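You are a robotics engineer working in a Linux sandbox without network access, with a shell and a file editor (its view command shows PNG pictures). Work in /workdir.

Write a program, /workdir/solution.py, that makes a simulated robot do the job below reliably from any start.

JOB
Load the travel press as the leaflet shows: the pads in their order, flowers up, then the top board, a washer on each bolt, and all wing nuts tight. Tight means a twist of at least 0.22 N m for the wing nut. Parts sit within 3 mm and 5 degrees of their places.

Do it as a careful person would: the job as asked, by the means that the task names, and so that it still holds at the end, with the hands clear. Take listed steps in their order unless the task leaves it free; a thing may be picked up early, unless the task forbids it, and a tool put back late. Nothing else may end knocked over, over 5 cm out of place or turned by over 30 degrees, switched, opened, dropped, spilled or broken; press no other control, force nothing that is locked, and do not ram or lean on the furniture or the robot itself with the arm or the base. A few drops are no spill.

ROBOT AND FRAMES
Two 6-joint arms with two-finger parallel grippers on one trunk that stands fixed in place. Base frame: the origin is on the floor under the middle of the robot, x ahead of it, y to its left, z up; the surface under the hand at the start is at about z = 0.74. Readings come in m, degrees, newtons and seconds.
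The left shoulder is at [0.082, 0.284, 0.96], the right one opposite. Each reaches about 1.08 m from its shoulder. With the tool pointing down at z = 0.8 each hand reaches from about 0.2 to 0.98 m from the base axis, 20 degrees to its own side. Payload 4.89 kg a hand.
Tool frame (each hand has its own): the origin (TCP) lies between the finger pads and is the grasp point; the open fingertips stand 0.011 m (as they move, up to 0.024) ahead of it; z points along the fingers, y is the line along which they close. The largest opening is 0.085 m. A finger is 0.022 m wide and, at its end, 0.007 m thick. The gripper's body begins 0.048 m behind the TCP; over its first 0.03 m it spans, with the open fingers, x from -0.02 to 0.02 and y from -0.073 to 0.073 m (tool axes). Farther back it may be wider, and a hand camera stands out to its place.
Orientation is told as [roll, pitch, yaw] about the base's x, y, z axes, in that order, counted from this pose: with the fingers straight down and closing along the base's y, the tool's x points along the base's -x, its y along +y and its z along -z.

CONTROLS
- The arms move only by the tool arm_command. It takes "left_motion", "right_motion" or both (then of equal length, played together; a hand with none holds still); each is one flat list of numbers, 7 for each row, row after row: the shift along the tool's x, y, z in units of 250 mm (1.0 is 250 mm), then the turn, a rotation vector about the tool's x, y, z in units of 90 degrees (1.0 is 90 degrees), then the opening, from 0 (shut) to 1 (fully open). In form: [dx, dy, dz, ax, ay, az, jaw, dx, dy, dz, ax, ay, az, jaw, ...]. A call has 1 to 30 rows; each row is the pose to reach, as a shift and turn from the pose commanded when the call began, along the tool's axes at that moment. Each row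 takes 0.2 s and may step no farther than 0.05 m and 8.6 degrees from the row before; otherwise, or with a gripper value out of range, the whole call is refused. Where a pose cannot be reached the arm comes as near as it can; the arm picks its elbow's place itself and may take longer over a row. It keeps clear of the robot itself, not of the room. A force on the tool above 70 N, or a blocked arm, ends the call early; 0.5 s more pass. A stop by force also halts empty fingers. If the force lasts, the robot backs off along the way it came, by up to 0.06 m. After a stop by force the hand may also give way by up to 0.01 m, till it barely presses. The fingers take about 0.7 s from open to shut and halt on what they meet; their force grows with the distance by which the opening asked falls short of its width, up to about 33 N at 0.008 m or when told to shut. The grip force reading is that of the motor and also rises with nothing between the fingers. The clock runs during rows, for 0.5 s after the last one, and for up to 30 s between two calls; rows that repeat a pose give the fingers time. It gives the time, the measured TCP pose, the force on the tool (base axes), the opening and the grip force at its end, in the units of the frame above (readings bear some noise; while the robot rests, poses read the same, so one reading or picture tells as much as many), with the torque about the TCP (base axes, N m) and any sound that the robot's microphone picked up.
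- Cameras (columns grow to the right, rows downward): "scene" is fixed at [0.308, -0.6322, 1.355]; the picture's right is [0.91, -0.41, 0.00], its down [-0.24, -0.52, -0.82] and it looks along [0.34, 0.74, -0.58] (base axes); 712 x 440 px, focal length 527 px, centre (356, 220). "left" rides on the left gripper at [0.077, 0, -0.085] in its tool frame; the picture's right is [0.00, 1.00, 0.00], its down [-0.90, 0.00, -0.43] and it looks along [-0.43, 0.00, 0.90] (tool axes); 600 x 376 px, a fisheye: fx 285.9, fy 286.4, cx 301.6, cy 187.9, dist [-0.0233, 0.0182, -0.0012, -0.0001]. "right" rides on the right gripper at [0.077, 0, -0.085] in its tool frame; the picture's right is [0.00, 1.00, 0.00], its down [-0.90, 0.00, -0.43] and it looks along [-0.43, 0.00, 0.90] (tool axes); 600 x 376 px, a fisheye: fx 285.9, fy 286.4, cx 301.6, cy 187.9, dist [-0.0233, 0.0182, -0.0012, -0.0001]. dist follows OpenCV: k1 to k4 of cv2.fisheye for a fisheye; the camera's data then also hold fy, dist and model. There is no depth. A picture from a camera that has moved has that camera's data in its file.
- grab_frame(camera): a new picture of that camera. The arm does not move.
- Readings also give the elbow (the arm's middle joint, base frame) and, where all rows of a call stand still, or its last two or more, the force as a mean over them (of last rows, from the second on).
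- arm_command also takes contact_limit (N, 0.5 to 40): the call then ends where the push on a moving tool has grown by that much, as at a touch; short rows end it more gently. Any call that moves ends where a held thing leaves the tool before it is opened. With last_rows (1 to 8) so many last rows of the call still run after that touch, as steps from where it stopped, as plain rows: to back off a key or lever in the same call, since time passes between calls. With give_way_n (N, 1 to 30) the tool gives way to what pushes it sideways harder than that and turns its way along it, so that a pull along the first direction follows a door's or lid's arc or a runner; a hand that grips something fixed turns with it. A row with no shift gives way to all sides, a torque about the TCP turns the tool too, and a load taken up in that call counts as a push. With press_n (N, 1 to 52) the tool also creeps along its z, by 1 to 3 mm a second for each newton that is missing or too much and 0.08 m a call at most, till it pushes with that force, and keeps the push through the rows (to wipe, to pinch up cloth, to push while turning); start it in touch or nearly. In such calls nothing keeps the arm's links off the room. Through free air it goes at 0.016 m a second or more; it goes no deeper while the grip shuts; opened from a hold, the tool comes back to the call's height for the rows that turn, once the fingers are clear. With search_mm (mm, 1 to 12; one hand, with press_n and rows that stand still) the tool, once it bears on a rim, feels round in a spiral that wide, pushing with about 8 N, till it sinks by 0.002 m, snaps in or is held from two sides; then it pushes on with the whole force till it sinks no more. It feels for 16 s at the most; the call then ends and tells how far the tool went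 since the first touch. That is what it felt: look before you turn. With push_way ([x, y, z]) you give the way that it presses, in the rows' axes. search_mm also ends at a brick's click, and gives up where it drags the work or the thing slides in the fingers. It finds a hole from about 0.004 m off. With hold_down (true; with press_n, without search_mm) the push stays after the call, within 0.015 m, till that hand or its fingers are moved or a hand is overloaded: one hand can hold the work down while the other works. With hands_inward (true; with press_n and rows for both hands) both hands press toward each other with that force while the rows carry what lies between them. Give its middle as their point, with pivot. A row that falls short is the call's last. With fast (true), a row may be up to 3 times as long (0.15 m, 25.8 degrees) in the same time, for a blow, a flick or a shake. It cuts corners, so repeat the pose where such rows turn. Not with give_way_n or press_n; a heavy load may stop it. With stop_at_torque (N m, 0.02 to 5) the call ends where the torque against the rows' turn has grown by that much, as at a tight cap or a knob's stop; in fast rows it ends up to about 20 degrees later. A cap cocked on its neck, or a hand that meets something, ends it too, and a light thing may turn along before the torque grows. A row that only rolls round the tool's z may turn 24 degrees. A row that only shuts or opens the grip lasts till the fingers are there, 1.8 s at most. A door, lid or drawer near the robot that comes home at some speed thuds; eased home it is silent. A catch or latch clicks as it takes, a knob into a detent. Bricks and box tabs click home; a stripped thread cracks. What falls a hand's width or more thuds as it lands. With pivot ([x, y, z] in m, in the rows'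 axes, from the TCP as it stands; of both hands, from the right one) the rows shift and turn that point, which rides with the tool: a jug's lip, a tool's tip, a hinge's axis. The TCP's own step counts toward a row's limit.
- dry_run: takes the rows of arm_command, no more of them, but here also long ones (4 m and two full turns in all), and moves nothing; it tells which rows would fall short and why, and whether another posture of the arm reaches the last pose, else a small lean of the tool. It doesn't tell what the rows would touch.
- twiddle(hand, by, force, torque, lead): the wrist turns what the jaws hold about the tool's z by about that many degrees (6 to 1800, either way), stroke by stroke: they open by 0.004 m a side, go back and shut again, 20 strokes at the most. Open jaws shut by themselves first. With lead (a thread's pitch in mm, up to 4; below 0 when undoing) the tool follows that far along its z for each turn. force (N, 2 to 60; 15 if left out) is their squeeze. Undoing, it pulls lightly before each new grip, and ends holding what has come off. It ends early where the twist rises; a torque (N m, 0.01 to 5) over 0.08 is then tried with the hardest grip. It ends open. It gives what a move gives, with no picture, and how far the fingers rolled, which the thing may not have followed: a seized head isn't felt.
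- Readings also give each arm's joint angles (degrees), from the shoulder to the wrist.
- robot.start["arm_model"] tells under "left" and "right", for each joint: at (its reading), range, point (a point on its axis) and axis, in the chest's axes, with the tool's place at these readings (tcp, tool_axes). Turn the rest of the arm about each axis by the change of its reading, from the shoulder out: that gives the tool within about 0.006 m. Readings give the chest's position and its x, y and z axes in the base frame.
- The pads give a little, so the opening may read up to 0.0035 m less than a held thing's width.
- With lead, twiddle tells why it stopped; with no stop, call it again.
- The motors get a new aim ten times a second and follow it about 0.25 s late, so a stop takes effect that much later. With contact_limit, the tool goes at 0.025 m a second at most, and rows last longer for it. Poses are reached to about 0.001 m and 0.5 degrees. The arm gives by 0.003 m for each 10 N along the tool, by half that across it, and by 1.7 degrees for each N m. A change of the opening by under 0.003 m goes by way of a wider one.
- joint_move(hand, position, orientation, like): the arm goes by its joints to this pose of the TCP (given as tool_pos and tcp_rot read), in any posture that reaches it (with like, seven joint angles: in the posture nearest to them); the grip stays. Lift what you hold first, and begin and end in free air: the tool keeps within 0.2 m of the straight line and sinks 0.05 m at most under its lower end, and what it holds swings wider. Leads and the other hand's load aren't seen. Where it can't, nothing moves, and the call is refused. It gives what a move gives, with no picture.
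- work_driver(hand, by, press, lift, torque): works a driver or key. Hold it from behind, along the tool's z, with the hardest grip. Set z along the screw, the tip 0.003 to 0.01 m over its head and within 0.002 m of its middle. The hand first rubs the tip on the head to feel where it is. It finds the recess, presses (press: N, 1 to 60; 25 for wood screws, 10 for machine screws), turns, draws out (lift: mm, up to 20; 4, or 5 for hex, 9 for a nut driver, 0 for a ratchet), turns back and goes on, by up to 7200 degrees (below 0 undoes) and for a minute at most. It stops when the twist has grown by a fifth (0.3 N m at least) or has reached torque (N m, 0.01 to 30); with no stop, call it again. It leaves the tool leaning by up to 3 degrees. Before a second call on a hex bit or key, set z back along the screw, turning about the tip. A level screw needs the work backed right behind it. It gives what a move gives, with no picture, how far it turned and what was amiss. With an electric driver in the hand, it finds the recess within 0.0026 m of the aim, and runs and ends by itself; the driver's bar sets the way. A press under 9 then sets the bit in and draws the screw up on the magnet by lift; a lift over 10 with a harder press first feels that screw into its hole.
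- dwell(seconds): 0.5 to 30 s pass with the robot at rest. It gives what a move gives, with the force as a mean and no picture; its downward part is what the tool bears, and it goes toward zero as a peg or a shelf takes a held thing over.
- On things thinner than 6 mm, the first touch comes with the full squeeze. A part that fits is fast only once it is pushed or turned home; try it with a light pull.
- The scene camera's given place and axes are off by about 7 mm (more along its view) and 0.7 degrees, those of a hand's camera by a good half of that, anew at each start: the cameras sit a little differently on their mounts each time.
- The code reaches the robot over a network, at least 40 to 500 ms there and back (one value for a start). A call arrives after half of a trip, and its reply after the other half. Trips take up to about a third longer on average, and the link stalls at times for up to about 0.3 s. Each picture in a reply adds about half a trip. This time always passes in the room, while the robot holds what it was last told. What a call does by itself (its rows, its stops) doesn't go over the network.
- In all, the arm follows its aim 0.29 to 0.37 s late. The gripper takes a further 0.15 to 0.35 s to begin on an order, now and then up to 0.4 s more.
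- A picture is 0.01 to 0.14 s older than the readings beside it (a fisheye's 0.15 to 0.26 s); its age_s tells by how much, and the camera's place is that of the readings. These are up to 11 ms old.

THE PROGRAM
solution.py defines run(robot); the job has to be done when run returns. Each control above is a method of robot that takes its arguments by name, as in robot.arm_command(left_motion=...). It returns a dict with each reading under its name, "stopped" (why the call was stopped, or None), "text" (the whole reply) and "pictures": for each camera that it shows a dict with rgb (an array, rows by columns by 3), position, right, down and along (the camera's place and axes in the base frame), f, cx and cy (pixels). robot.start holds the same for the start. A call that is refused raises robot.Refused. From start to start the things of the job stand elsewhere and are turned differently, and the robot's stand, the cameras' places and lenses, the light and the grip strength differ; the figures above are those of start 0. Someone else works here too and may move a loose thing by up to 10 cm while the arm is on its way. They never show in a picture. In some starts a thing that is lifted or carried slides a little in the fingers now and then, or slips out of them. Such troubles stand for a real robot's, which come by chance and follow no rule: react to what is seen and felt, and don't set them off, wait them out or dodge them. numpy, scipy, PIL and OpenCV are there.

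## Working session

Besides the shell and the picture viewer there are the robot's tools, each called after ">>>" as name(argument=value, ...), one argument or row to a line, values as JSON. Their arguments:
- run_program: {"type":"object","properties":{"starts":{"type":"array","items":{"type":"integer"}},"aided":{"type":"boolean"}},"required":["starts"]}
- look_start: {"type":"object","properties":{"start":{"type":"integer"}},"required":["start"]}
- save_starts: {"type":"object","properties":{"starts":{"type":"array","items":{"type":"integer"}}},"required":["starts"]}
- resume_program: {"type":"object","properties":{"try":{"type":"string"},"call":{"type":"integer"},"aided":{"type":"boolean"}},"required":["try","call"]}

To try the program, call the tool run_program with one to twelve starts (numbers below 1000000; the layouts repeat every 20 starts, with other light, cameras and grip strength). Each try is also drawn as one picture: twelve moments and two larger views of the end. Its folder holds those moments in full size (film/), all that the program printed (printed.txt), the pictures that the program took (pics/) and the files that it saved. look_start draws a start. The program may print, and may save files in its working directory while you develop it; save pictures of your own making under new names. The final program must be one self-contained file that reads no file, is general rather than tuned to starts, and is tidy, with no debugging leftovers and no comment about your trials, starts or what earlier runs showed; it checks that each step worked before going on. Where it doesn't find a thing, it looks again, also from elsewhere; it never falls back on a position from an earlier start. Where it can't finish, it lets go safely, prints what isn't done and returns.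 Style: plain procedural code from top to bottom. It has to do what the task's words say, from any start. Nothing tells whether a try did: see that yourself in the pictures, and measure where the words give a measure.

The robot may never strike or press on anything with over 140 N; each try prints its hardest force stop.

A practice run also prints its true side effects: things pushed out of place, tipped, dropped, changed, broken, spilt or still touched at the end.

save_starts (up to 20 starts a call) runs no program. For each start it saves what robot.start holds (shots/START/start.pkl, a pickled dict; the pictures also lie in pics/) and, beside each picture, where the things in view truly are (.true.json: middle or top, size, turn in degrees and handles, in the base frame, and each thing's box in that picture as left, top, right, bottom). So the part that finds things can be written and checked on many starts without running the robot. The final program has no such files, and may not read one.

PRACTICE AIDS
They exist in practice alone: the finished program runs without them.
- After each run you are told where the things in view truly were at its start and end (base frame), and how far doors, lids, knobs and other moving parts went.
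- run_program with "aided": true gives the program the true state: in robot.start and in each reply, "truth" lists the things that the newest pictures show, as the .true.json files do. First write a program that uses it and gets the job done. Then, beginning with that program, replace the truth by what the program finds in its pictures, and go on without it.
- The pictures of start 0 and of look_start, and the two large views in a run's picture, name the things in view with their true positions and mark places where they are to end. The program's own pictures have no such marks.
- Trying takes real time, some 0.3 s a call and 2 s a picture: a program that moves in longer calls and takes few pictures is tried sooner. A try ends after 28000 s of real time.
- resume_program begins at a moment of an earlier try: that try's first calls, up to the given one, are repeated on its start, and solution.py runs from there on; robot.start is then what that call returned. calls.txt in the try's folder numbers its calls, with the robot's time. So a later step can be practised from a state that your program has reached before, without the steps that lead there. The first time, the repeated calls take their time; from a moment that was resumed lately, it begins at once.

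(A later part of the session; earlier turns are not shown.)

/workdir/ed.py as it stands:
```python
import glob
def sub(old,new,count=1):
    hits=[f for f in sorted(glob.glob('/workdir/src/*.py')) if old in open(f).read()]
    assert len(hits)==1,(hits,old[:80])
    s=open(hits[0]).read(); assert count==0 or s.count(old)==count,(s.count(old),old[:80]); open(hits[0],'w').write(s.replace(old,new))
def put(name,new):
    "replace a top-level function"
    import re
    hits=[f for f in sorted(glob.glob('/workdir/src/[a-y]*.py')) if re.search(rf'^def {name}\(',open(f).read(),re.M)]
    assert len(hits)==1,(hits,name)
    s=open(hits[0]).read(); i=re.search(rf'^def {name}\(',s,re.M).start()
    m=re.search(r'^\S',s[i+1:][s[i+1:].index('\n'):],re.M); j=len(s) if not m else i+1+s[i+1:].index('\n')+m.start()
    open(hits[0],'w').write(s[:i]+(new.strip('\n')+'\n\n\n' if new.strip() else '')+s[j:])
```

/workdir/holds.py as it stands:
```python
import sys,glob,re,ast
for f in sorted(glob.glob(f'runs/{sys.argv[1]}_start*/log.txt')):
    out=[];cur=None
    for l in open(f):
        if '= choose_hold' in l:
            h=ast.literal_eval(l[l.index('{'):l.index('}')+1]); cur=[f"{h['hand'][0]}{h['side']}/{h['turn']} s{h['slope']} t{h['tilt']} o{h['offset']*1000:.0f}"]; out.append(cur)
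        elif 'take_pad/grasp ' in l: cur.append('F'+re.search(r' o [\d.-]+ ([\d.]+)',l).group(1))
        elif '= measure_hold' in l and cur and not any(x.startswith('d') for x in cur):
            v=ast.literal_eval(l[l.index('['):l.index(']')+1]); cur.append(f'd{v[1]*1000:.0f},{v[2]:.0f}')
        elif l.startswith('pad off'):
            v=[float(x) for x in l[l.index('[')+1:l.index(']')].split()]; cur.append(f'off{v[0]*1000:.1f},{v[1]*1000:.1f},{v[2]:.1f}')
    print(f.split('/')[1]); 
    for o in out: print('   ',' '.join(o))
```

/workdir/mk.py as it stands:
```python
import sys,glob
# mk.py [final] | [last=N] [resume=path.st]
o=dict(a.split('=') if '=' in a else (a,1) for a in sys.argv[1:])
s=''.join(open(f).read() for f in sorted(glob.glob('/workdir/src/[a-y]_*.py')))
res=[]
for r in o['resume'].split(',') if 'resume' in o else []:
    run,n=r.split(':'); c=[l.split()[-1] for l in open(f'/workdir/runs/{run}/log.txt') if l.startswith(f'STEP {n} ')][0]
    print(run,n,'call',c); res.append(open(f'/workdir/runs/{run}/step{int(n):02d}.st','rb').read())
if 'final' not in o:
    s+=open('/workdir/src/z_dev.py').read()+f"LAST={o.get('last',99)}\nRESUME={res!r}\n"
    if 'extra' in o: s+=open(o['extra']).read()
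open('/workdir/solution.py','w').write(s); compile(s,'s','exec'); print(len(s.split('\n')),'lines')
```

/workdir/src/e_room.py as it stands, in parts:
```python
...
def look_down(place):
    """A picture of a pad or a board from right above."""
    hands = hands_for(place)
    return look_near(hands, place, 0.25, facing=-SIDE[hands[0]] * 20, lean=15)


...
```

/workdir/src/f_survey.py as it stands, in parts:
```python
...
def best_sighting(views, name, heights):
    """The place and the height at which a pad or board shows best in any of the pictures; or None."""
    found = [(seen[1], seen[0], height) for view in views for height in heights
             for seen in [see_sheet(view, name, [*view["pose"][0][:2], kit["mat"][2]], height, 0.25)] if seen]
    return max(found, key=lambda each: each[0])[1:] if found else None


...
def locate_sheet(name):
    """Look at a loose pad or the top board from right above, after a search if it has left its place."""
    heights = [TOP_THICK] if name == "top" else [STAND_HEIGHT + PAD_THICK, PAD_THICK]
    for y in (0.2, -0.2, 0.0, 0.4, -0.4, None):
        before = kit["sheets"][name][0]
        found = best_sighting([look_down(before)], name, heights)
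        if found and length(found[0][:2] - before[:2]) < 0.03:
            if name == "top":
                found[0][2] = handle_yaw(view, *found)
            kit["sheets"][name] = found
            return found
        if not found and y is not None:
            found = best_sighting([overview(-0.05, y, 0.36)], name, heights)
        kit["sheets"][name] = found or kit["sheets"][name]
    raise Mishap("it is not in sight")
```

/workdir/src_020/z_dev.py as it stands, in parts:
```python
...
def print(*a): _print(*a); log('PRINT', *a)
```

>>> run_program(
  starts=[13,4,17,16,1,5,3,9,19,0,6,12],
  aided=true,
)

```text
start 13: the program crashed; ended at 858 s after 424 calls; force stops 3, the hardest at 77 N; side effects: none; picture: runs/021_start13/film.png
truly, at the start (base frame, m): green blotting pad middle [0.62, 0.267, 0.775], turned -42.0 degrees; yellow blotting pad middle [0.4, 0.265, 0.775], turned -49.0 degrees; pink blotting pad middle [0.511, 0.376, 0.775], turned -43.0 degrees; blue blotting pad middle [0.509, 0.156, 0.775], turned -47.0 degrees; white blotting pad middle [0.984, -0.098, 0.775], turned -41.0 degrees; travel press top middle [0.866, 0.011, 0.765], turned -45.0 degrees; washer middle [0.755, -0.051, 0.758], turned -45.0 degrees; washer middle [0.802, -0.098, 0.758], turned -45.0 degrees; washer middle [0.849, -0.144, 0.758], turned -45.0 degrees; washer middle [0.895, -0.191, 0.758], turned -45.0 degrees; wing nut middle [0.895, -0.303, 0.759], turned -52.0 degrees; wing nut middle [1.012, -0.212, 0.75], turned 45.0 degrees; wing nut middle [0.74, -0.213, 0.747], turned -71.0 degrees; wing nut middle [0.931, -0.228, 0.759], turned 144.0 degrees; travel press leaflet middle [0.83, 0.385, 0.873], turned -37.0 degrees; travel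 press work board middle [0.694, 0.086, 0.756], turned -45.0 degrees
truly, at the end (base frame, m): green blotting pad middle [0.694, 0.087, 0.766], turned -45.0 degrees; pink blotting pad middle [0.696, 0.087, 0.774], turned -45.0 degrees; blue blotting pad middle [0.696, 0.088, 0.778], turned -45.0 degrees; white blotting pad middle [0.696, 0.087, 0.782], turned -45.0 degrees; travel press top middle [0.866, 0.011, 0.765], turned -45.0 degrees; washer middle [0.755, -0.051, 0.758], turned -45.0 degrees; washer middle [0.802, -0.098, 0.758], turned -45.0 degrees; washer middle [0.849, -0.144, 0.758], turned -45.0 degrees; washer middle [0.895, -0.191, 0.758], turned -45.0 degrees; wing nut middle [0.895, -0.303, 0.759], turned -52.0 degrees; wing nut middle [1.012, -0.212, 0.75], turned 45.0 degrees; wing nut middle [0.74, -0.213, 0.747], turned -71.0 degrees; wing nut middle [0.931, -0.228, 0.759], turned 144.0 degrees; travel press base middle [0.694, 0.086, 0.777], turned -45.0 degrees; travel press work board middle [0.694, 0.086, 0.756], turned -45.0 degrees; flower t-shirt middle [1.275, -0.011, 0.772], its own corners (two of the hem, then the upper outer ends) [[1.328, 0.048, 0.741], [1.282, -0.009, 0.741], [1.171, 0.024, 0.741], [1.368, -0.027, 0.741]], the middle of its top edge [1.199, -0.054, 0.745], 21% lying open
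lay_pad green - the fingers missed the part
lay_pad green - the right arm fell short
lay_pad yellow - stopped in row 8 (left hand): the force on the tool passed its limit at 77 N (the readings are from after the stop); the commanded pose is now the measured one
lay_pad yellow - stopped in row 7 (left hand): the force on the tool passed its limit at 70 N (the readings are from after the stop); the commanded pose is now the measured one
lay_pad yellow - stopped in row 7 (left hand): the force on the tool passed its limit at 70 N (the readings are from after the stop); the commanded pose is now the measured one
lay_pad pink - the fingers missed the part
lay_pad pink - the fingers missed the part
lay_pad pink - the part slipped out of the fingers
Traceback (most recent call last):
  File "solution.py", line 1787, in run
    _run(robot)
    ~~~~^^^^^^^
  File "solution.py", line 1704, in run
    reason = attempt(*step)
  File "solution.py", line 1773, in attempt
    return _attempt(step, *a, **k)
  File "solution.py", line 1678, in attempt
    step(*arguments)
    ~~~~^^^^^^^^^^^^
  File "solution.py", line 1373, in lay_top
    fit_top()
    ~~~~~~~^^
  File "solution.py", line 1340, in fit_top
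    place, height = locate_sheet("top")
                    ~~~~~~~~~~~~^^^^^^^
  File "solution.py", line 1756, in w
    t = time.process_time(); r = f(*a, **k)
                                 ~^^^^^^^^^
  File "solution.py", line 1045, in locate_sheet
    found[0][2] = handle_yaw(view, *found)
                             ^^^^
NameError: name 'view' is not defined

start 4: the program crashed; ended at 391 s after 230 calls; force stops 0; side effects: none; picture: runs/021_start4/film.png
truly, at the start (base frame, m): green blotting pad middle [0.677, 0.35, 0.775], turned -87.0 degrees; yellow blotting pad middle [0.52, 0.505, 0.775], turned -94.0 degrees; pink blotting pad middle [0.677, 0.505, 0.775], turned -88.0 degrees; blue blotting pad middle [0.52, 0.35, 0.775], turned -92.0 degrees; white blotting pad middle [0.677, -0.165, 0.775], turned -86.0 degrees; travel press top middle [0.67, -0.005, 0.765], turned -90.0 degrees; washer middle [0.548, 0.03, 0.758], turned -90.0 degrees; washer middle [0.548, -0.036, 0.758], turned -90.0 degrees; washer middle [0.548, -0.102, 0.758], turned -90.0 degrees; washer middle [0.548, -0.168, 0.758], turned -90.0 degrees; wing nut middle [0.431, -0.061, 0.75], turned -63.0 degrees; wing nut middle [0.413, 0.09, 0.75], turned 105.0 degrees; wing nut middle [0.496, 0.049, 0.759], turned 115.0 degrees; wing nut middle [0.489, -0.028, 0.759], turned 132.0 degrees; travel press work board middle [0.602, 0.17, 0.756], turned -90.0 degrees; travel press base middle [0.602, 0.17, 0.777], turned -90.0 degrees
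truly, at the end (base frame, m): green blotting pad middle [0.602, 0.172, 0.766], turned -89.0 degrees; yellow blotting pad middle [0.602, 0.168, 0.77], turned -90.0 degrees; pink blotting pad middle [0.602, 0.169, 0.774], turned -91.0 degrees; blue blotting pad middle [0.602, 0.172, 0.778], turned -90.0 degrees; white blotting pad middle [0.602, 0.172, 0.782], turned -90.0 degrees; travel press top middle [0.67, -0.005, 0.765], turned -90.0 degrees; washer middle [0.548, 0.03, 0.758], turned -90.0 degrees; washer middle [0.548, -0.036, 0.758], turned -90.0 degrees; washer middle [0.548, -0.102, 0.758], turned -90.0 degrees; washer middle [0.548, -0.168, 0.758], turned -90.0 degrees; wing nut middle [0.431, -0.061, 0.75], turned -63.0 degrees; wing nut middle [0.413, 0.09, 0.75], turned 105.0 degrees; wing nut middle [0.496, 0.049, 0.759], turned 115.0 degrees; wing nut middle [0.489, -0.028, 0.759], turned 132.0 degrees; travel press base middle [0.602, 0.17, 0.777], turned -90.0 degrees; travel press work board middle [0.602, 0.17, 0.756], turned -90.0 degrees
Traceback (most recent call last):
  File "solution.py", line 1787, in run
    _run(robot)
    ~~~~^^^^^^^
  File "solution.py", line 1704, in run
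    reason = attempt(*step)
  File "solution.py", line 1773, in attempt
    return _attempt(step, *a, **k)
  File "solution.py", line 1678, in attempt
    step(*arguments)
    ~~~~^^^^^^^^^^^^
  File "solution.py", line 1373, in lay_top
    fit_top()
    ~~~~~~~^^
  File "solution.py", line 1340, in fit_top
    place, height = locate_sheet("top")
                    ~~~~~~~~~~~~^^^^^^^
  File "solution.py", line 1756, in w
    t = time.process_time(); r = f(*a, **k)
                                 ~^^^^^^^^^
  File "solution.py", line 1045, in locate_sheet
    found[0][2] = handle_yaw(view, *found)
                             ^^^^
NameError: name 'view' is not defined

start 17: the program crashed; ended at 438 s after 227 calls; force stops 0; side effects: none; picture: runs/021_start17/film.png
truly, at the start (base frame, m): green blotting pad middle [0.627, 0.3, 0.775], turned -87.0 degrees; yellow blotting pad middle [0.47, 0.455, 0.775], turned -94.0 degrees; pink blotting pad middle [0.627, 0.455, 0.775], turned -88.0 degrees; blue blotting pad middle [0.47, 0.3, 0.775], turned -92.0 degrees; white blotting pad middle [0.627, -0.215, 0.775], turned -86.0 degrees; travel press top middle [0.62, -0.055, 0.765], turned -90.0 degrees; washer middle [0.498, -0.02, 0.758], turned -90.0 degrees; washer middle [0.498, -0.086, 0.758], turned -90.0 degrees; washer middle [0.498, -0.152, 0.758], turned -90.0 degrees; washer middle [0.498, -0.218, 0.758], turned -90.0 degrees; wing nut middle [0.358, -0.184, 0.75], turned 102.0 degrees; wing nut middle [0.483, -0.316, 0.751], turned -107.0 degrees; wing nut middle [0.434, -0.152, 0.759], turned -5.0 degrees; wing nut middle [0.553, -0.175, 0.759], turned -82.0 degrees; travel press leaflet middle [0.865, 0.229, 0.873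], turned -94.0 degrees; travel press work board middle [0.552, 0.12, 0.756], turned -90.0 degrees
truly, at the end (base frame, m): yellow blotting pad middle [0.552, 0.119, 0.77], turned -90.0 degrees; pink blotting pad middle [0.552, 0.119, 0.774], turned -91.0 degrees; blue blotting pad middle [0.552, 0.123, 0.778], turned -90.0 degrees; white blotting pad middle [0.552, 0.123, 0.782], turned -90.0 degrees; travel press top middle [0.62, -0.055, 0.765], turned -90.0 degrees; washer middle [0.498, -0.02, 0.758], turned -90.0 degrees; washer middle [0.498, -0.086, 0.758], turned -90.0 degrees; washer middle [0.498, -0.152, 0.758], turned -90.0 degrees; washer middle [0.498, -0.218, 0.758], turned -90.0 degrees; wing nut middle [0.358, -0.184, 0.75], turned 102.0 degrees; wing nut middle [0.483, -0.316, 0.751], turned -107.0 degrees; wing nut middle [0.434, -0.152, 0.759], turned -5.0 degrees; wing nut middle [0.553, -0.175, 0.759], turned -82.0 degrees; travel press base middle [0.552, 0.121, 0.777], turned -90.0 degrees; travel press work board middle [0.552, 0.12, 0.756], turned -90.0 degrees; travel press leaflet middle [0.865, 0.229, 0.873], turned -94.0 degrees
Traceback (most recent call last):
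  File "solution.py", line 1787, in run
    _run(robot)
    ~~~~^^^^^^^
  File "solution.py", line 1704, in run
    reason = attempt(*step)
  File "solution.py", line 1773, in attempt
    return _attempt(step, *a, **k)
  File "solution.py", line 1678, in attempt
    step(*arguments)
    ~~~~^^^^^^^^^^^^
  File "solution.py", line 1373, in lay_top
    fit_top()
    ~~~~~~~^^
  File "solution.py", line 1340, in fit_top
    place, height = locate_sheet("top")
                    ~~~~~~~~~~~~^^^^^^^
  File "solution.py", line 1756, in w
    t = time.process_time(); r = f(*a, **k)
                                 ~^^^^^^^^^
  File "solution.py", line 1045, in locate_sheet
    found[0][2] = handle_yaw(view, *found)
                             ^^^^
NameError: name 'view' is not defined

start 16: the program crashed; ended at 439 s after 268 calls; force stops 0; side effects: none; picture: runs/021_start16/film.png
truly, at the start (base frame, m): green blotting pad middle [0.627, 0.35, 0.775], turned -87.0 degrees; yellow blotting pad middle [0.47, 0.505, 0.775], turned -94.0 degrees; pink blotting pad middle [0.627, 0.505, 0.775], turned -88.0 degrees; blue blotting pad middle [0.47, 0.35, 0.775], turned -92.0 degrees; white blotting pad middle [0.627, -0.165, 0.775], turned -86.0 degrees; travel press top middle [0.599, -0.013, 0.765], turned 178.0 degrees; washer middle [0.498, 0.03, 0.758], turned -90.0 degrees; washer middle [0.498, -0.036, 0.758], turned -90.0 degrees; washer middle [0.498, -0.102, 0.758], turned -90.0 degrees; washer middle [0.498, -0.168, 0.758], turned -90.0 degrees; wing nut middle [0.433, 0.263, 0.759], turned -147.0 degrees; wing nut middle [0.41, 0.117, 0.759], turned 71.0 degrees; wing nut middle [0.677, 0.109, 0.759], turned 15.0 degrees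; wing nut middle [0.403, -0.218, 0.759], turned 172.0 degrees; travel press base middle [0.552, 0.17, 0.777], turned -90.0 degrees; travel press work board middle [0.552, 0.17, 0.756], turned -90.0 degrees
truly, at the end (base frame, m): green blotting pad middle [0.552, 0.171, 0.766], turned -90.0 degrees; yellow blotting pad middle [0.552, 0.168, 0.77], turned -90.0 degrees; pink blotting pad middle [0.552, 0.167, 0.774], turned -90.0 degrees; blue blotting pad middle [0.552, 0.168, 0.778], turned -90.0 degrees; white blotting pad middle [0.552, 0.171, 0.782], turned -91.0 degrees; travel press top middle [0.599, -0.013, 0.765], turned 178.0 degrees; washer middle [0.498, 0.03, 0.758], turned -90.0 degrees; washer middle [0.498, -0.036, 0.758], turned -90.0 degrees; washer middle [0.498, -0.102, 0.758], turned -90.0 degrees; washer middle [0.498, -0.168, 0.758], turned -90.0 degrees; wing nut middle [0.434, 0.261, 0.759], turned -162.0 degrees; wing nut middle [0.41, 0.117, 0.759], turned 71.0 degrees; wing nut middle [0.677, 0.109, 0.759], turned 15.0 degrees; wing nut middle [0.403, -0.218, 0.759], turned 172.0 degrees; travel press base middle [0.552, 0.169, 0.777], turned -90.0 degrees; travel press work board middle [0.552, 0.17, 0.756], turned -90.0 degrees
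lay_pad yellow - it does not lie square on the press
lay_pad blue - the fingers missed the part
Traceback (most recent call last):
  File "solution.py", line 1787, in run
    _run(robot)
    ~~~~^^^^^^^
  File "solution.py", line 1704, in run
    reason = attempt(*step)
  File "solution.py", line 1773, in attempt
    return _attempt(step, *a, **k)
  File "solution.py", line 1678, in attempt
    step(*arguments)
    ~~~~^^^^^^^^^^^^
  File "solution.py", line 1373, in lay_top
    fit_top()
    ~~~~~~~^^
  File "solution.py", line 1340, in fit_top
    place, height = locate_sheet("top")
                    ~~~~~~~~~~~~^^^^^^^
  File "solution.py", line 1756, in w
    t = time.process_time(); r = f(*a, **k)
                                 ~^^^^^^^^^
  File "solution.py", line 1045, in locate_sheet
    found[0][2] = handle_yaw(view, *found)
                             ^^^^
NameError: name 'view' is not defined

start 1: the program crashed; ended at 394 s after 236 calls; force stops 0; side effects: none; picture: runs/021_start1/film.png
truly, at the start (base frame, m): green blotting pad middle [0.677, 0.3, 0.775], turned -87.0 degrees; yellow blotting pad middle [0.52, 0.455, 0.775], turned -94.0 degrees; pink blotting pad middle [0.677, 0.455, 0.775], turned -88.0 degrees; blue blotting pad middle [0.52, 0.3, 0.775], turned -92.0 degrees; white blotting pad middle [0.677, -0.215, 0.775], turned -86.0 degrees; travel press top middle [0.67, -0.055, 0.765], turned -90.0 degrees; washer middle [0.548, -0.02, 0.758], turned -90.0 degrees; washer middle [0.548, -0.086, 0.758], turned -90.0 degrees; washer middle [0.548, -0.152, 0.758], turned -90.0 degrees; washer middle [0.548, -0.218, 0.758], turned -90.0 degrees; wing nut middle [0.406, -0.214, 0.75], turned -68.0 degrees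; wing nut middle [0.49, -0.198, 0.759], turned -39.0 degrees; wing nut middle [0.443, 0.09, 0.759], turned -22.0 degrees; wing nut middle [0.574, -0.28, 0.759], turned 83.0 degrees; travel press base middle [0.602, 0.12, 0.777], turned -90.0 degrees; travel press work board middle [0.602, 0.12, 0.756], turned -90.0 degrees
truly, at the end (base frame, m): green blotting pad middle [0.602, 0.122, 0.766], turned -89.0 degrees; yellow blotting pad middle [0.602, 0.119, 0.77], turned -90.0 degrees; pink blotting pad middle [0.602, 0.119, 0.774], turned -90.0 degrees; blue blotting pad middle [0.602, 0.122, 0.778], turned -90.0 degrees; white blotting pad middle [0.602, 0.122, 0.782], turned -91.0 degrees; travel press top middle [0.67, -0.055, 0.765], turned -90.0 degrees; washer middle [0.548, -0.02, 0.758], turned -90.0 degrees; washer middle [0.548, -0.086, 0.758], turned -90.0 degrees; washer middle [0.548, -0.152, 0.758], turned -90.0 degrees; washer middle [0.548, -0.218, 0.758], turned -90.0 degrees; wing nut middle [0.406, -0.214, 0.75], turned -68.0 degrees; wing nut middle [0.49, -0.198, 0.759], turned -39.0 degrees; wing nut middle [0.443, 0.09, 0.759], turned -22.0 degrees; wing nut middle [0.574, -0.28, 0.759], turned 83.0 degrees; travel press base middle [0.602, 0.12, 0.777], turned -90.0 degrees; travel press work board middle [0.602, 0.12, 0.756], turned -90.0 degrees
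Traceback (most recent call last):
  File "solution.py", line 1787, in run
    _run(robot)
    ~~~~^^^^^^^
  File "solution.py", line 1704, in run
    reason = attempt(*step)
  File "solution.py", line 1773, in attempt
    return _attempt(step, *a, **k)
  File "solution.py", line 1678, in attempt
    step(*arguments)
    ~~~~^^^^^^^^^^^^
  File "solution.py", line 1373, in lay_top
    fit_top()
    ~~~~~~~^^
  File "solution.py", line 1340, in fit_top
    place, height = locate_sheet("top")
                    ~~~~~~~~~~~~^^^^^^^
  File "solution.py", line 1756, in w
    t = time.process_time(); r = f(*a, **k)
                                 ~^^^^^^^^^
  File "solution.py", line 1045, in locate_sheet
    found[0][2] = handle_yaw(view, *found)
                             ^^^^
NameError: name 'view' is not defined

start 5: the program crashed; ended at 348 s after 224 calls; force stops 0; side effects: none; picture: runs/021_start5/film.png
truly, at the start (base frame, m): green blotting pad middle [0.577, 0.2, 0.775], turned -87.0 degrees; yellow blotting pad middle [0.42, 0.355, 0.775], turned -94.0 degrees; pink blotting pad middle [0.577, 0.355, 0.775], turned -88.0 degrees; blue blotting pad middle [0.42, 0.2, 0.775], turned -92.0 degrees; white blotting pad middle [0.577, -0.315, 0.775], turned -86.0 degrees; travel press top middle [0.57, -0.155, 0.765], turned -90.0 degrees; washer middle [0.448, -0.12, 0.758], turned -90.0 degrees; washer middle [0.448, -0.186, 0.758], turned -90.0 degrees; washer middle [0.448, -0.252, 0.758], turned -90.0 degrees; washer middle [0.448, -0.318, 0.758], turned -90.0 degrees; wing nut middle [0.4, -0.399, 0.759], turned 20.0 degrees; wing nut middle [0.372, -0.259, 0.759], turned -103.0 degrees; wing nut middle [0.619, -0.417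, 0.75], turned 164.0 degrees; wing nut middle [0.312, 0.01, 0.75], turned -97.0 degrees; travel press work board middle [0.502, 0.02, 0.756], turned -90.0 degrees; travel press base middle [0.502, 0.02, 0.777], turned -90.0 degrees
truly, at the end (base frame, m): green blotting pad middle [0.502, 0.02, 0.766], turned -90.0 degrees; yellow blotting pad middle [0.502, 0.018, 0.77], turned -90.0 degrees; pink blotting pad middle [0.502, 0.018, 0.774], turned -90.0 degrees; blue blotting pad middle [0.502, 0.022, 0.778], turned -90.0 degrees; white blotting pad middle [0.502, 0.022, 0.782], turned -90.0 degrees; travel press top middle [0.57, -0.155, 0.765], turned -90.0 degrees; washer middle [0.448, -0.12, 0.758], turned -90.0 degrees; washer middle [0.448, -0.186, 0.758], turned -90.0 degrees; washer middle [0.448, -0.252, 0.758], turned -90.0 degrees; washer middle [0.448, -0.318, 0.758], turned -90.0 degrees; wing nut middle [0.4, -0.399, 0.759], turned 20.0 degrees; wing nut middle [0.372, -0.259, 0.759], turned -103.0 degrees; wing nut middle [0.619, -0.417, 0.75], turned 164.0 degrees; wing nut middle [0.312, 0.01, 0.75], turned -97.0 degrees; travel press base middle [0.502, 0.02, 0.777], turned -90.0 degrees; travel press work board middle [0.502, 0.02, 0.756], turned -90.0 degrees
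Traceback (most recent call last):
  File "solution.py", line 1787, in run
    _run(robot)
    ~~~~^^^^^^^
  File "solution.py", line 1704, in run
    reason = attempt(*step)
  File "solution.py", line 1773, in attempt
    return _attempt(step, *a, **k)
  File "solution.py", line 1678, in attempt
    step(*arguments)
    ~~~~^^^^^^^^^^^^
  File "solution.py", line 1373, in lay_top
    fit_top()
    ~~~~~~~^^
  File "solution.py", line 1340, in fit_top
    place, height = locate_sheet("top")
                    ~~~~~~~~~~~~^^^^^^^
  File "solution.py", line 1756, in w
    t = time.process_time(); r = f(*a, **k)
                                 ~^^^^^^^^^
  File "solution.py", line 1045, in locate_sheet
    found[0][2] = handle_yaw(view, *found)
                             ^^^^
NameError: name 'view' is not defined

start 3: the program crashed; ended at 809 s after 432 calls; force stops 0; side effects: none; picture: runs/021_start3/film.png
truly, at the start (base frame, m): green blotting pad middle [0.677, 0.2, 0.775], turned -87.0 degrees; yellow blotting pad middle [0.52, 0.355, 0.775], turned -94.0 degrees; pink blotting pad middle [0.677, 0.355, 0.775], turned -88.0 degrees; blue blotting pad middle [0.52, 0.2, 0.775], turned -92.0 degrees; white blotting pad middle [0.677, -0.315, 0.775], turned -86.0 degrees; travel press top middle [0.67, -0.155, 0.765], turned -90.0 degrees; washer middle [0.548, -0.12, 0.758], turned -90.0 degrees; washer middle [0.548, -0.186, 0.758], turned -90.0 degrees; washer middle [0.548, -0.252, 0.758], turned -90.0 degrees; washer middle [0.548, -0.318, 0.758], turned -90.0 degrees; wing nut middle [0.617, -0.248, 0.759], turned -176.0 degrees; wing nut middle [0.478, -0.32, 0.759], turned -113.0 degrees; wing nut middle [0.542,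 -0.072, 0.759], turned 0.0 degrees; wing nut middle [0.477, -0.073, 0.759], turned -120.0 degrees; travel press base middle [0.602, 0.02, 0.777], turned -90.0 degrees; travel press work board middle [0.602, 0.02, 0.756], turned -90.0 degrees
truly, at the end (base frame, m): green blotting pad middle [0.602, 0.02, 0.766], turned -90.0 degrees; yellow blotting pad middle [0.6, 0.02, 0.77], turned -90.0 degrees; pink blotting pad middle [0.601, 0.02, 0.774], turned -90.0 degrees; blue blotting pad middle [0.601, 0.024, 0.778], turned -91.0 degrees; white blotting pad middle [0.601, 0.023, 0.782], turned -90.0 degrees; travel press top middle [0.67, -0.155, 0.765], turned -90.0 degrees; washer middle [0.548, -0.12, 0.758], turned -90.0 degrees; washer middle [0.548, -0.186, 0.758], turned -90.0 degrees; washer middle [0.548, -0.252, 0.758], turned -90.0 degrees; washer middle [0.548, -0.318, 0.758], turned -90.0 degrees; wing nut middle [0.617, -0.248, 0.759], turned -178.0 degrees; wing nut middle [0.478, -0.32, 0.759], turned -113.0 degrees; wing nut middle [0.542, -0.072, 0.759], turned 0.0 degrees; wing nut middle [0.477, -0.073, 0.759], turned -120.0 degrees; travel press base middle [0.601, 0.021, 0.777], turned -90.0 degrees; travel press work board middle [0.602, 0.02, 0.756], turned -90.0 degrees
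lay_pad green - the part slipped out of the fingers
lay_pad yellow - the part slipped out of the fingers
lay_pad pink - the part slipped out of the fingers
lay_pad blue - the part slipped out of the fingers
lay_pad white - the part slipped out of the fingers
Traceback (most recent call last):
  File "solution.py", line 1787, in run
    _run(robot)
    ~~~~^^^^^^^
  File "solution.py", line 1704, in run
    reason = attempt(*step)
  File "solution.py", line 1773, in attempt
    return _attempt(step, *a, **k)
  File "solution.py", line 1678, in attempt
    step(*arguments)
    ~~~~^^^^^^^^^^^^
  File "solution.py", line 1373, in lay_top
    fit_top()
    ~~~~~~~^^
  File "solution.py", line 1340, in fit_top
    place, height = locate_sheet("top")
                    ~~~~~~~~~~~~^^^^^^^
  File "solution.py", line 1756, in w
    t = time.process_time(); r = f(*a, **k)
                                 ~^^^^^^^^^
  File "solution.py", line 1045, in locate_sheet
    found[0][2] = handle_yaw(view, *found)
                             ^^^^
NameError: name 'view' is not defined

start 9: the program crashed; ended at 1004 s after 540 calls; force stops 0; side effects: none; picture: runs/021_start9/film.png
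truly, at the start (base frame, m): green blotting pad middle [0.627, 0.3, 0.775], turned -87.0 degrees; yellow blotting pad middle [0.47, 0.455, 0.775], turned -94.0 degrees; pink blotting pad middle [0.627, 0.455, 0.775], turned -88.0 degrees; blue blotting pad middle [0.47, 0.3, 0.775], turned -92.0 degrees; white blotting pad middle [0.627, -0.215, 0.775], turned -86.0 degrees; travel press top middle [0.62, -0.055, 0.765], turned -90.0 degrees; washer middle [0.498, -0.02, 0.758], turned -90.0 degrees; washer middle [0.498, -0.086, 0.758], turned -90.0 degrees; washer middle [0.498, -0.152, 0.758], turned -90.0 degrees; washer middle [0.498, -0.218, 0.758], turned -90.0 degrees; wing nut middle [0.441, 0.207, 0.759], turned -72.0 degrees; wing nut middle [0.639, -0.319, 0.747], turned -39.0 degrees; wing nut middle [0.442, -0.189, 0.759], turned -49.0 degrees; wing nut middle [0.443, -0.316, 0.75], turned 3.0 degrees; flower t-shirt middle [0.894, -0.359, 0.772], its own corners (two of the hem, then the upper outer ends) [[0.973, -0.355, 0.741], [0.901, -0.363, 0.741], [0.845, -0.261, 0.741], [0.949, -0.436, 0.741]], the middle of its top edge [0.81, -0.336, 0.745], 21% lying open; travel press work board middle [0.552, 0.12, 0.756], turned -90.0 degrees
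truly, at the end (base frame, m): yellow blotting pad middle [0.552, 0.116, 0.77], turned -90.0 degrees; pink blotting pad middle [0.552, 0.116, 0.774], turned -91.0 degrees; blue blotting pad middle [0.553, 0.117, 0.778], turned -91.0 degrees; white blotting pad middle [0.554, 0.118, 0.782], turned -91.0 degrees; travel press top middle [0.62, -0.057, 0.765], turned -90.0 degrees; washer middle [0.498, -0.022, 0.758], turned -90.0 degrees; washer middle [0.498, -0.088, 0.758], turned -90.0 degrees; washer middle [0.498, -0.154, 0.758], turned -90.0 degrees; washer middle [0.498, -0.22, 0.758], turned -90.0 degrees; wing nut middle [0.44, 0.202, 0.759], turned -65.0 degrees; wing nut middle [0.639, -0.32, 0.747], turned -37.0 degrees; wing nut middle [0.442, -0.191, 0.759], turned -49.0 degrees; wing nut middle [0.443, -0.316, 0.75], turned 3.0 degrees; travel press leaflet middle [0.833, 0.025, 0.873], turned -89.0 degrees; travel press base middle [0.552, 0.118, 0.777], turned -90.0 degrees; travel press work board middle [0.552, 0.118, 0.756], turned -90.0 degrees
lay_pad green - the part slipped out of the fingers
lay_pad yellow - the part slipped out of the fingers
lay_pad pink - the part slipped out of the fingers
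lay_pad blue - the part slipped out of the fingers
lay_pad blue - the fingers missed the part
lay_pad white - the fingers missed the part
lay_pad white - the part slipped out of the fingers
lay_pad white - the fingers missed the part
Traceback (most recent call last):
  File "solution.py", line 1787, in run
    _run(robot)
    ~~~~^^^^^^^
  File "solution.py", line 1704, in run
    reason = attempt(*step)
  File "solution.py", line 1773, in attempt
    return _attempt(step, *a, **k)
  File "solution.py", line 1678, in attempt
    step(*arguments)
    ~~~~^^^^^^^^^^^^
  File "solution.py", line 1373, in lay_top
    fit_top()
    ~~~~~~~^^
  File "solution.py", line 1340, in fit_top
    place, height = locate_sheet("top")
                    ~~~~~~~~~~~~^^^^^^^
  File "solution.py", line 1756, in w
    t = time.process_time(); r = f(*a, **k)
                                 ~^^^^^^^^^
  File "solution.py", line 1045, in locate_sheet
    found[0][2] = handle_yaw(view, *found)
                             ^^^^
NameError: name 'view' is not defined

start 19: the program crashed; ended at 888 s after 431 calls; force stops 0; side effects: none; picture: runs/021_start19/film.png
truly, at the start (base frame, m): green blotting pad middle [0.677, 0.35, 0.775], turned -87.0 degrees; yellow blotting pad middle [0.52, 0.505, 0.775], turned -94.0 degrees; pink blotting pad middle [0.677, 0.505, 0.775], turned -88.0 degrees; blue blotting pad middle [0.52, 0.35, 0.775], turned -92.0 degrees; white blotting pad middle [0.677, -0.165, 0.775], turned -86.0 degrees; travel press top middle [0.67, -0.005, 0.765], turned -90.0 degrees; washer middle [0.548, 0.03, 0.758], turned -90.0 degrees; washer middle [0.548, -0.036, 0.758], turned -90.0 degrees; washer middle [0.548, -0.102, 0.758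], turned -90.0 degrees; washer middle [0.548, -0.168, 0.758], turned -90.0 degrees; wing nut middle [0.417, -0.145, 0.75], turned 8.0 degrees; wing nut middle [0.456, -0.268, 0.75], turned 98.0 degrees; wing nut middle [0.671, -0.267, 0.75], turned 174.0 degrees; wing nut middle [0.593, -0.199, 0.759], turned 120.0 degrees; travel press work board middle [0.602, 0.17, 0.756], turned -90.0 degrees; travel press base middle [0.602, 0.17, 0.777], turned -90.0 degrees
truly, at the end (base frame, m): green blotting pad middle [0.601, 0.171, 0.766], turned -89.0 degrees; yellow blotting pad middle [0.602, 0.169, 0.77], turned -90.0 degrees; pink blotting pad middle [0.603, 0.171, 0.774], turned -90.0 degrees; blue blotting pad middle [0.602, 0.171, 0.778], turned -90.0 degrees; white blotting pad middle [0.602, 0.172, 0.782], turned -91.0 degrees; travel press top middle [0.67, -0.005, 0.765], turned -90.0 degrees; washer middle [0.548, 0.03, 0.758], turned -90.0 degrees; washer middle [0.548, -0.036, 0.758], turned -90.0 degrees; washer middle [0.548, -0.102, 0.758], turned -90.0 degrees; washer middle [0.548, -0.168, 0.758], turned -90.0 degrees; wing nut middle [0.417, -0.145, 0.75], turned 8.0 degrees; wing nut middle [0.456, -0.268, 0.75], turned 98.0 degrees; wing nut middle [0.671, -0.267, 0.75], turned 174.0 degrees; wing nut middle [0.593, -0.199, 0.759], turned 120.0 degrees; travel press base middle [0.602, 0.17, 0.777], turned -90.0 degrees; travel press work board middle [0.602, 0.17, 0.756], turned -90.0 degrees
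lay_pad green - the part slipped out of the fingers
lay_pad yellow - the part slipped out of the fingers
lay_pad pink - the part slipped out of the fingers
lay_pad blue - the part slipped out of the fingers
lay_pad white - the part slipped out of the fingers
Traceback (most recent call last):
  File "solution.py", line 1787, in run
    _run(robot)
    ~~~~^^^^^^^
  File "solution.py", line 1704, in run
    reason = attempt(*step)
  File "solution.py", line 1773, in attempt
    return _attempt(step, *a, **k)
  File "solution.py", line 1678, in attempt
    step(*arguments)
    ~~~~^^^^^^^^^^^^
  File "solution.py", line 1373, in lay_top
    fit_top()
    ~~~~~~~^^
  File "solution.py", line 1340, in fit_top
    place, height = locate_sheet("top")
                    ~~~~~~~~~~~~^^^^^^^
  File "solution.py", line 1756, in w
    t = time.process_time(); r = f(*a, **k)
                                 ~^^^^^^^^^
  File "solution.py", line 1045, in locate_sheet
    found[0][2] = handle_yaw(view, *found)
                             ^^^^
NameError: name 'view' is not defined

start 0: the program crashed; ended at 388 s after 230 calls; force stops 0; side effects: none; picture: runs/021_start0/film.png
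truly, at the start (base frame, m): green blotting pad middle [0.727, 0.3, 0.775], turned -87.0 degrees; yellow blotting pad middle [0.57, 0.455, 0.775], turned -94.0 degrees; pink blotting pad middle [0.727, 0.455, 0.775], turned -88.0 degrees; blue blotting pad middle [0.57, 0.3, 0.775], turned -92.0 degrees; white blotting pad middle [0.727, -0.215, 0.775], turned -86.0 degrees; travel press top middle [0.72, -0.055, 0.765], turned -90.0 degrees; washer middle [0.598, -0.02, 0.758], turned -90.0 degrees; washer middle [0.598, -0.086, 0.758], turned -90.0 degrees; washer middle [0.598, -0.152, 0.758], turned -90.0 degrees; washer middle [0.598, -0.218, 0.758], turned -90.0 degrees; wing nut middle [0.519, 0.16, 0.759], turned 35.0 degrees; wing nut middle [0.667, -0.298, 0.759], turned 136.0 degrees; wing nut middle [0.483, -0.082, 0.75], turned -114.0 degrees; wing nut middle [0.503, 0.031, 0.759], turned -100.0 degrees; travel press work board middle [0.652, 0.12, 0.756], turned -90.0 degrees; travel press base middle [0.652, 0.12, 0.777], turned -90.0 degrees
truly, at the end (base frame, m): green blotting pad middle [0.652, 0.122, 0.766], turned -90.0 degrees; yellow blotting pad middle [0.652, 0.118, 0.77], turned -90.0 degrees; pink blotting pad middle [0.652, 0.119, 0.774], turned -91.0 degrees; blue blotting pad middle [0.652, 0.121, 0.778], turned -90.0 degrees; white blotting pad middle [0.652, 0.122, 0.782], turned -90.0 degrees; travel press top middle [0.72, -0.055, 0.765], turned -90.0 degrees; washer middle [0.598, -0.02, 0.758], turned -90.0 degrees; washer middle [0.598, -0.086, 0.758], turned -90.0 degrees; washer middle [0.598, -0.152, 0.758], turned -90.0 degrees; washer middle [0.598, -0.218, 0.758], turned -90.0 degrees; wing nut middle [0.519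, 0.16, 0.759], turned 35.0 degrees; wing nut middle [0.667, -0.298, 0.759], turned 136.0 degrees; wing nut middle [0.483, -0.082, 0.75], turned -114.0 degrees; wing nut middle [0.503, 0.031, 0.759], turned -100.0 degrees; travel press base middle [0.652, 0.12, 0.777], turned -90.0 degrees; travel press work board middle [0.652, 0.12, 0.756], turned -90.0 degrees
Traceback (most recent call last):
  File "solution.py", line 1787, in run
    _run(robot)
    ~~~~^^^^^^^
  File "solution.py", line 1704, in run
    reason = attempt(*step)
  File "solution.py", line 1773, in attempt
    return _attempt(step, *a, **k)
  File "solution.py", line 1678, in attempt
    step(*arguments)
    ~~~~^^^^^^^^^^^^
  File "solution.py", line 1373, in lay_top
    fit_top()
    ~~~~~~~^^
  File "solution.py", line 1340, in fit_top
    place, height = locate_sheet("top")
                    ~~~~~~~~~~~~^^^^^^^
  File "solution.py", line 1756, in w
    t = time.process_time(); r = f(*a, **k)
                                 ~^^^^^^^^^
  File "solution.py", line 1045, in locate_sheet
    found[0][2] = handle_yaw(view, *found)
                             ^^^^
NameError: name 'view' is not defined

start 6: the program crashed; ended at 384 s after 221 calls; force stops 0; side effects: none; picture: runs/021_start6/film.png
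truly, at the start (base frame, m): green blotting pad middle [0.627, 0.2, 0.775], turned -87.0 degrees; yellow blotting pad middle [0.47, 0.355, 0.775], turned -94.0 degrees; pink blotting pad middle [0.627, 0.355, 0.775], turned -88.0 degrees; blue blotting pad middle [0.47, 0.2, 0.775], turned -92.0 degrees; white blotting pad middle [0.627, -0.315, 0.775], turned -86.0 degrees; travel press top middle [0.62, -0.155, 0.765], turned -90.0 degrees; washer middle [0.498, -0.12, 0.758], turned -90.0 degrees; washer middle [0.498, -0.186, 0.758], turned -90.0 degrees; washer middle [0.498, -0.252, 0.758], turned -90.0 degrees; washer middle [0.498, -0.318, 0.758], turned -90.0 degrees; wing nut middle [0.494, -0.391, 0.759], turned -58.0 degrees; wing nut middle [0.428, 0.021, 0.759], turned -123.0 degrees; wing nut middle [0.423, -0.147, 0.759], turned 170.0 degrees; wing nut middle [0.404, -0.316, 0.759], turned -88.0 degrees; travel press work board middle [0.552, 0.02, 0.756], turned -90.0 degrees; travel press base middle [0.552, 0.02, 0.777], turned -90.0 degrees
truly, at the end (base frame, m): yellow blotting pad middle [0.552, 0.018, 0.77], turned -90.0 degrees; pink blotting pad middle [0.552, 0.018, 0.774], turned -90.0 degrees; blue blotting pad middle [0.552, 0.022, 0.778], turned -90.0 degrees; white blotting pad middle [0.552, 0.022, 0.782], turned -90.0 degrees; travel press top middle [0.62, -0.155, 0.765], turned -90.0 degrees; washer middle [0.498, -0.12, 0.758], turned -90.0 degrees; washer middle [0.498, -0.186, 0.758], turned -90.0 degrees; washer middle [0.498, -0.252, 0.758], turned -90.0 degrees; washer middle [0.498, -0.318, 0.758], turned -90.0 degrees; wing nut middle [0.494, -0.391, 0.759], turned -58.0 degrees; wing nut middle [0.428, 0.021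, 0.759], turned -123.0 degrees; wing nut middle [0.423, -0.147, 0.759], turned 170.0 degrees; wing nut middle [0.404, -0.316, 0.759], turned -88.0 degrees; travel press base middle [0.552, 0.02, 0.777], turned -90.0 degrees; travel press work board middle [0.552, 0.02, 0.756], turned -90.0 degrees; travel press leaflet middle [0.863, -0.053, 0.873], turned -81.0 degrees
Traceback (most recent call last):
  File "solution.py", line 1787, in run
    _run(robot)
    ~~~~^^^^^^^
  File "solution.py", line 1704, in run
    reason = attempt(*step)
  File "solution.py", line 1773, in attempt
    return _attempt(step, *a, **k)
  File "solution.py", line 1678, in attempt
    step(*arguments)
    ~~~~^^^^^^^^^^^^
  File "solution.py", line 1373, in lay_top
    fit_top()
    ~~~~~~~^^
  File "solution.py", line 1340, in fit_top
    place, height = locate_sheet("top")
                    ~~~~~~~~~~~~^^^^^^^
  File "solution.py", line 1756, in w
    t = time.process_time(); r = f(*a, **k)
                                 ~^^^^^^^^^
  File "solution.py", line 1045, in locate_sheet
    found[0][2] = handle_yaw(view, *found)
                             ^^^^
NameError: name 'view' is not defined

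start 12: the program crashed; ended at 362 s after 234 calls; force stops 0; side effects: none; picture: runs/021_start12/film.png
truly, at the start (base frame, m): green blotting pad middle [0.577, 0.3, 0.775], turned -87.0 degrees; yellow blotting pad middle [0.42, 0.455, 0.775], turned -94.0 degrees; pink blotting pad middle [0.577, 0.455, 0.775], turned -88.0 degrees; blue blotting pad middle [0.42, 0.3, 0.775], turned -92.0 degrees; white blotting pad middle [0.577, -0.215, 0.775], turned -86.0 degrees; travel press top middle [0.57, -0.055, 0.765], turned -90.0 degrees; washer middle [0.448, -0.02, 0.758], turned -90.0 degrees; washer middle [0.448, -0.086, 0.758], turned -90.0 degrees; washer middle [0.448, -0.152, 0.758], turned -90.0 degrees; washer middle [0.448, -0.218, 0.758], turned -90.0 degrees; wing nut middle [0.344, 0.022, 0.759], turned 158.0 degrees; wing nut middle [0.343, 0.107, 0.759], turned -109.0 degrees; wing nut middle [0.534, -0.325, 0.747], turned -3.0 degrees; wing nut middle [0.502, -0.238, 0.759], turned -110.0 degrees; travel press work board middle [0.502, 0.12, 0.756], turned -90.0 degrees; travel press base middle [0.502, 0.12, 0.777], turned -90.0 degrees
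truly, at the end (base frame, m): green blotting pad middle [0.502, 0.122, 0.766], turned -89.0 degrees; yellow blotting pad middle [0.502, 0.118, 0.77], turned -90.0 degrees; pink blotting pad middle [0.502, 0.119, 0.774], turned -90.0 degrees; blue blotting pad middle [0.502, 0.122, 0.778], turned -90.0 degrees; white blotting pad middle [0.502, 0.122, 0.782], turned -90.0 degrees; travel press top middle [0.57, -0.055, 0.765], turned -90.0 degrees; washer middle [0.448, -0.02, 0.758], turned -90.0 degrees; washer middle [0.448, -0.086, 0.758], turned -90.0 degrees; washer middle [0.448, -0.152, 0.758], turned -90.0 degrees; washer middle [0.448, -0.218, 0.758], turned -90.0 degrees; wing nut middle [0.344, 0.022, 0.759], turned 158.0 degrees; wing nut middle [0.343, 0.107, 0.759], turned -109.0 degrees; wing nut middle [0.534, -0.325, 0.747], turned -3.0 degrees; wing nut middle [0.502, -0.238, 0.759], turned -110.0 degrees; travel press base middle [0.502, 0.12, 0.777], turned -90.0 degrees; travel press work board middle [0.502, 0.12, 0.756], turned -90.0 degrees
Traceback (most recent call last):
  File "solution.py", line 1787, in run
    _run(robot)
    ~~~~^^^^^^^
  File "solution.py", line 1704, in run
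    reason = attempt(*step)
  File "solution.py", line 1773, in attempt
    return _attempt(step, *a, **k)
  File "solution.py", line 1678, in attempt
    step(*arguments)
    ~~~~^^^^^^^^^^^^
  File "solution.py", line 1373, in lay_top
    fit_top()
    ~~~~~~~^^
  File "solution.py", line 1340, in fit_top
    place, height = locate_sheet("top")
                    ~~~~~~~~~~~~^^^^^^^
  File "solution.py", line 1756, in w
    t = time.process_time(); r = f(*a, **k)
                                 ~^^^^^^^^^
  File "solution.py", line 1045, in locate_sheet
    found[0][2] = handle_yaw(view, *found)
                             ^^^^
NameError: name 'view' is not defined
```

```bash
cd /workdir && python - <<'E'
from ed import *
sub('''        found = best_sighting([look_down(before)], name, heights)
''','''        view = look_down(before)
        found = best_sighting([view], name, heights)
''')
E
cat >> mk.py <<'E'
import dis,builtins,types,re
def walk(c):
    yield c
    for k in c.co_consts:
        if isinstance(k,types.CodeType): yield from walk(k)
top=compile(s,'s','exec'); known={i.argval for i in dis.get_instructions(top) if i.opname in('STORE_NAME','STORE_GLOBAL')}; used=set()
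for c in walk(top):
    for i in dis.get_instructions(c):
        if i.opname in('LOAD_GLOBAL','LOAD_NAME'):
            used.add(i.argval)
            if i.argval not in known and not hasattr(builtins,i.argval): print('UNDEFINED',i.argval,'in',c.co_name)
print('unused:',sorted(known-used-{'run','copy','traceback'}))
E
python mk.py; python holds.py 021 | sed 's/ off/ /' | tr -s ' ' | tr '\n' '|' | sed 's/021_/\n/g' | cut -c1-520; grep -h "^pad off" runs/021*/log.txt | awk '{print substr($NF,1,4)}' | sort | head -5
```

```text
1779 lines
unused: ['__doc__', 'linear_sum_assignment']

start0| r90/0 s45 t27 o-18 F29.1 d8,-0 -0.2,1.7,0.2| l-90/0 s45 t21 o10 F29.5 d10,1 -0.2,-1.8,0.2| l-90/0 s45 t21 o0 F29.1 d9,-1 -0.1,-2.1,-0.6| r90/0 s52 t27 o10 F29.0 d7,1 -0.7,1.2,-0.6| r90/0 s45 t21 o0 F28.9 d9,-0 0.0,1.9,-0.4|
start1| r90/0 s45 t27 o-18 F38.5 d4,-1 -0.1,1.6,0.6| l-90/0 s45 t21 o10 F39.2 d8,0 -0.1,-1.8,-0.1| l-90/0 s45 t21 o0 F38.9 d8,0 -0.0,-2.0,0.3| r90/0 s45 t27 o10 F39.2 d6,0 -0.2,1.8,-0.2| r90/0 s45 t21 o0 F39.3 d9,-1 -0.2,1.7,-0.6|
start12| r90/0 s45 t27 o-18 F23.5 d7,-1 0.0,1.7,0.7| l-90/0 s45 t21 o10 F23.5 d7,0 -0.1,-1.8,-0.2| l-90/0 s45 t21 o0 F23.3 d9,-0 -0.0,-2.0,-0.1| r90/0 s45 t27 o10 F23.4 d4,-0 -0.0,1.7,-0.3| r90/0 s45 t21 o0 F23.3 d10,-0 0.2,1.9,0.1|
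start13| r90/0 s45 t39 o0 F28.4| r90/0 s45 t39 o-10 F31.7 d6,-1 -0.8,0.1,0.2| r0/0 s45 t33 o0| r0/0 s45 t33 o0| r0/0 s45 t33 o0| l0/0 s45 t21 o0 F31.5 d9,0 1.3,1.2,-0.2| r0/0 s58 t27 o0 F29.0| r0/0 s58 t27 o0 F26.6| r0/0 s58 t27 o0 F32.5| r90/0 s58 t27 o0 F31.7 d7,-1 -0.2,0.3,-1.2| r0/0 s45 t21 o0 F32.1 d10,-0 1.3,1.5,-0.3| r0/0 s45 t21 o0 F32.2 d9,0 1.2,1.1,0.4|
start16| r90/0 s45 t27 o-18 F36.6 d6,-1 -0.1,1.7,0.5| l-90/0 s45 t21 o10 F36.9 d9,-0 -5.1,-5.3,-0.1 off-0.2,-1.8,-0.3| l-90/0 s45 t21 o0 F37.6 d8,-1 -0.0,-1.8,-0.3| l-90/0 s58 t21 o0 F30.8| l-90/0 s58 t27 o0 F37.3 d5,1 0.2,-1.7,0.3| r90/0 s45 t21 o0 F37.2 d10,-1 -0.1,2.0,-0.8|
start17| r90/0 s45 t27 o-18 F37.9 d8,-1 0.0,1.8,0.8| l-90/0 s45 t21 o10 F38.1 d9,0 -0.0,-1.8,-0.4| l-90/0 s45 t21 o0 F37.8 d10,-1 -0.1,-1.9,-0.6| r90/0 s45 t27 o10 F37.7 d8,1 -0.0,1.9,-0.2| r90/0 s45 t21 o0 F38.2 d10,-1 -0.0,1.8,-0.5|
start19| r90/0 s45 t27 o-18 F22.8| r90/0 s52 t27 o0 F22.8 d8,0 -1.2,0.5,0.9| l-90/0 s45 t21 o10 F23.0| l-90/0 s45 t21 o10 F23.5 d8,1 -0.0,-1.8,-0.4| l-90/0 s45 t21 o0 F23.4| l-90/0 s45 t21 o0 F23.4 d11,-0 -0.1,-2.0,-0.7| r90/0 s45 t27 o10 F23.4| r90/0 s45 t27 o10 F23.4 d3,-0 -0.4,-0.5,-0.8| r90/0 s45 t21 o-18 F23.8| r90/0 s58 t21 o0 F23.4 d11,-1 -0.1,2.0,-0.8|
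start3| r90/0 s45 t21 o-18 F30.0| r90/0 s45 t21 o-18 F30.0 d7,-0 0.1,1.7,2.0| l-90/0 s45 t21 o10 F30.3| l-90/0 s45 t21 o10 F30.0 d8,1 -0.8,-1.0,0.3| l-90/0 s45 t21 o0 F30.0| l-90/0 s45 t21 o0 F29.9 d9,-0 0.0,-1.9,0.4| r90/0 s45 t21 o10 F29.7| r90/0 s45 t21 o10 F30.7 d7,1 0.2,1.8,-0.1| r90/0 s45 t21 o0 F29.5| r90/0 s45 t21 o0 F30.6 d10,-0 -1.0,1.8,-0.0|
start4| r90/0 s45 t27 o-18 F31.2 d8,-1 -0.3,1.8,0.8| l-90/0 s45 t21 o10 F31.0 d7,1 -0.0,-1.8,-0.0| l-90/0 s45 t21 o0 F30.7 d9,-0 -0.2,-1.7,-0.7| r90/0 s45 t27 o10 F31.1 d10,0 0.1,1.8,-0.4| r90/0 s45 t21 o0 F30.9 d9,-0 0.1,2.0,-0.1|
start5| r90/0 s45 t27 o-18 F21.2 d7,-1 -0.6,0.5,0.6| l-90/0 s45 t21 o10 F21.6 d10,1 -0.0,-1.9,0.2| l-90/0 s45 t21 o0 F21.0 d11,-0 0.0,-2.1,-0.5| r90/0 s45 t27 o10 F21.0 d11,0 -0.1,2.0,-0.1| r90/0 s45 t21 o0 F20.9 d10,0 -0.0,1.9,0.0|
start6| r90/0 s45 t21 o-18 F20.6 d11,-0 -0.1,1.5,0.5| l-90/0 s45 t21 o10 F20.2 d11,1 -0.1,-2.1,0.1| l-90/0 s45 t21 o0 F20.5 d10,-1 -0.1,-2.0,-0.5| r90/0 s45 t21 o10 F20.2 d9,0 0.1,1.9,-0.4| r90/0 s45 t21 o0 F19.9 d9,0 -0.1,1.8,0.0|
start9| r90/0 s45 t27 o-18 F21.9| r90/0 s45 t27 o-18 F22.3 d4,-0 1.0,0.4,0.3| l-90/0 s45 t21 o10 F21.7| l-90/0 s45 t21 o10 F22.5 d10,0 -0.1,-1.9,0.1| l-90/0 s45 t21 o0 F22.5| l-90/0 s45 t21 o0 F22.5 d8,-1 -0.4,-1.5,-1.5| l-90/0 s58 t27 o0 F22.0| l-90/0 s58 t27 o0 F21.4| l-90/0 s58 t27 o0 F22.8 d4,0 0.3,-1.4,-1.1| l-90/0 s58 t33 o0 F19.0| l-90/0 s58 t33 o0 F21.8| l-90/0 s58 t33 o0 F21.5| r0/0 s45 t21 o0 F22.7 d9,-1 1.8,0.0,-0.8|
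0.36
0.54
0.54
0.60
0.61
```

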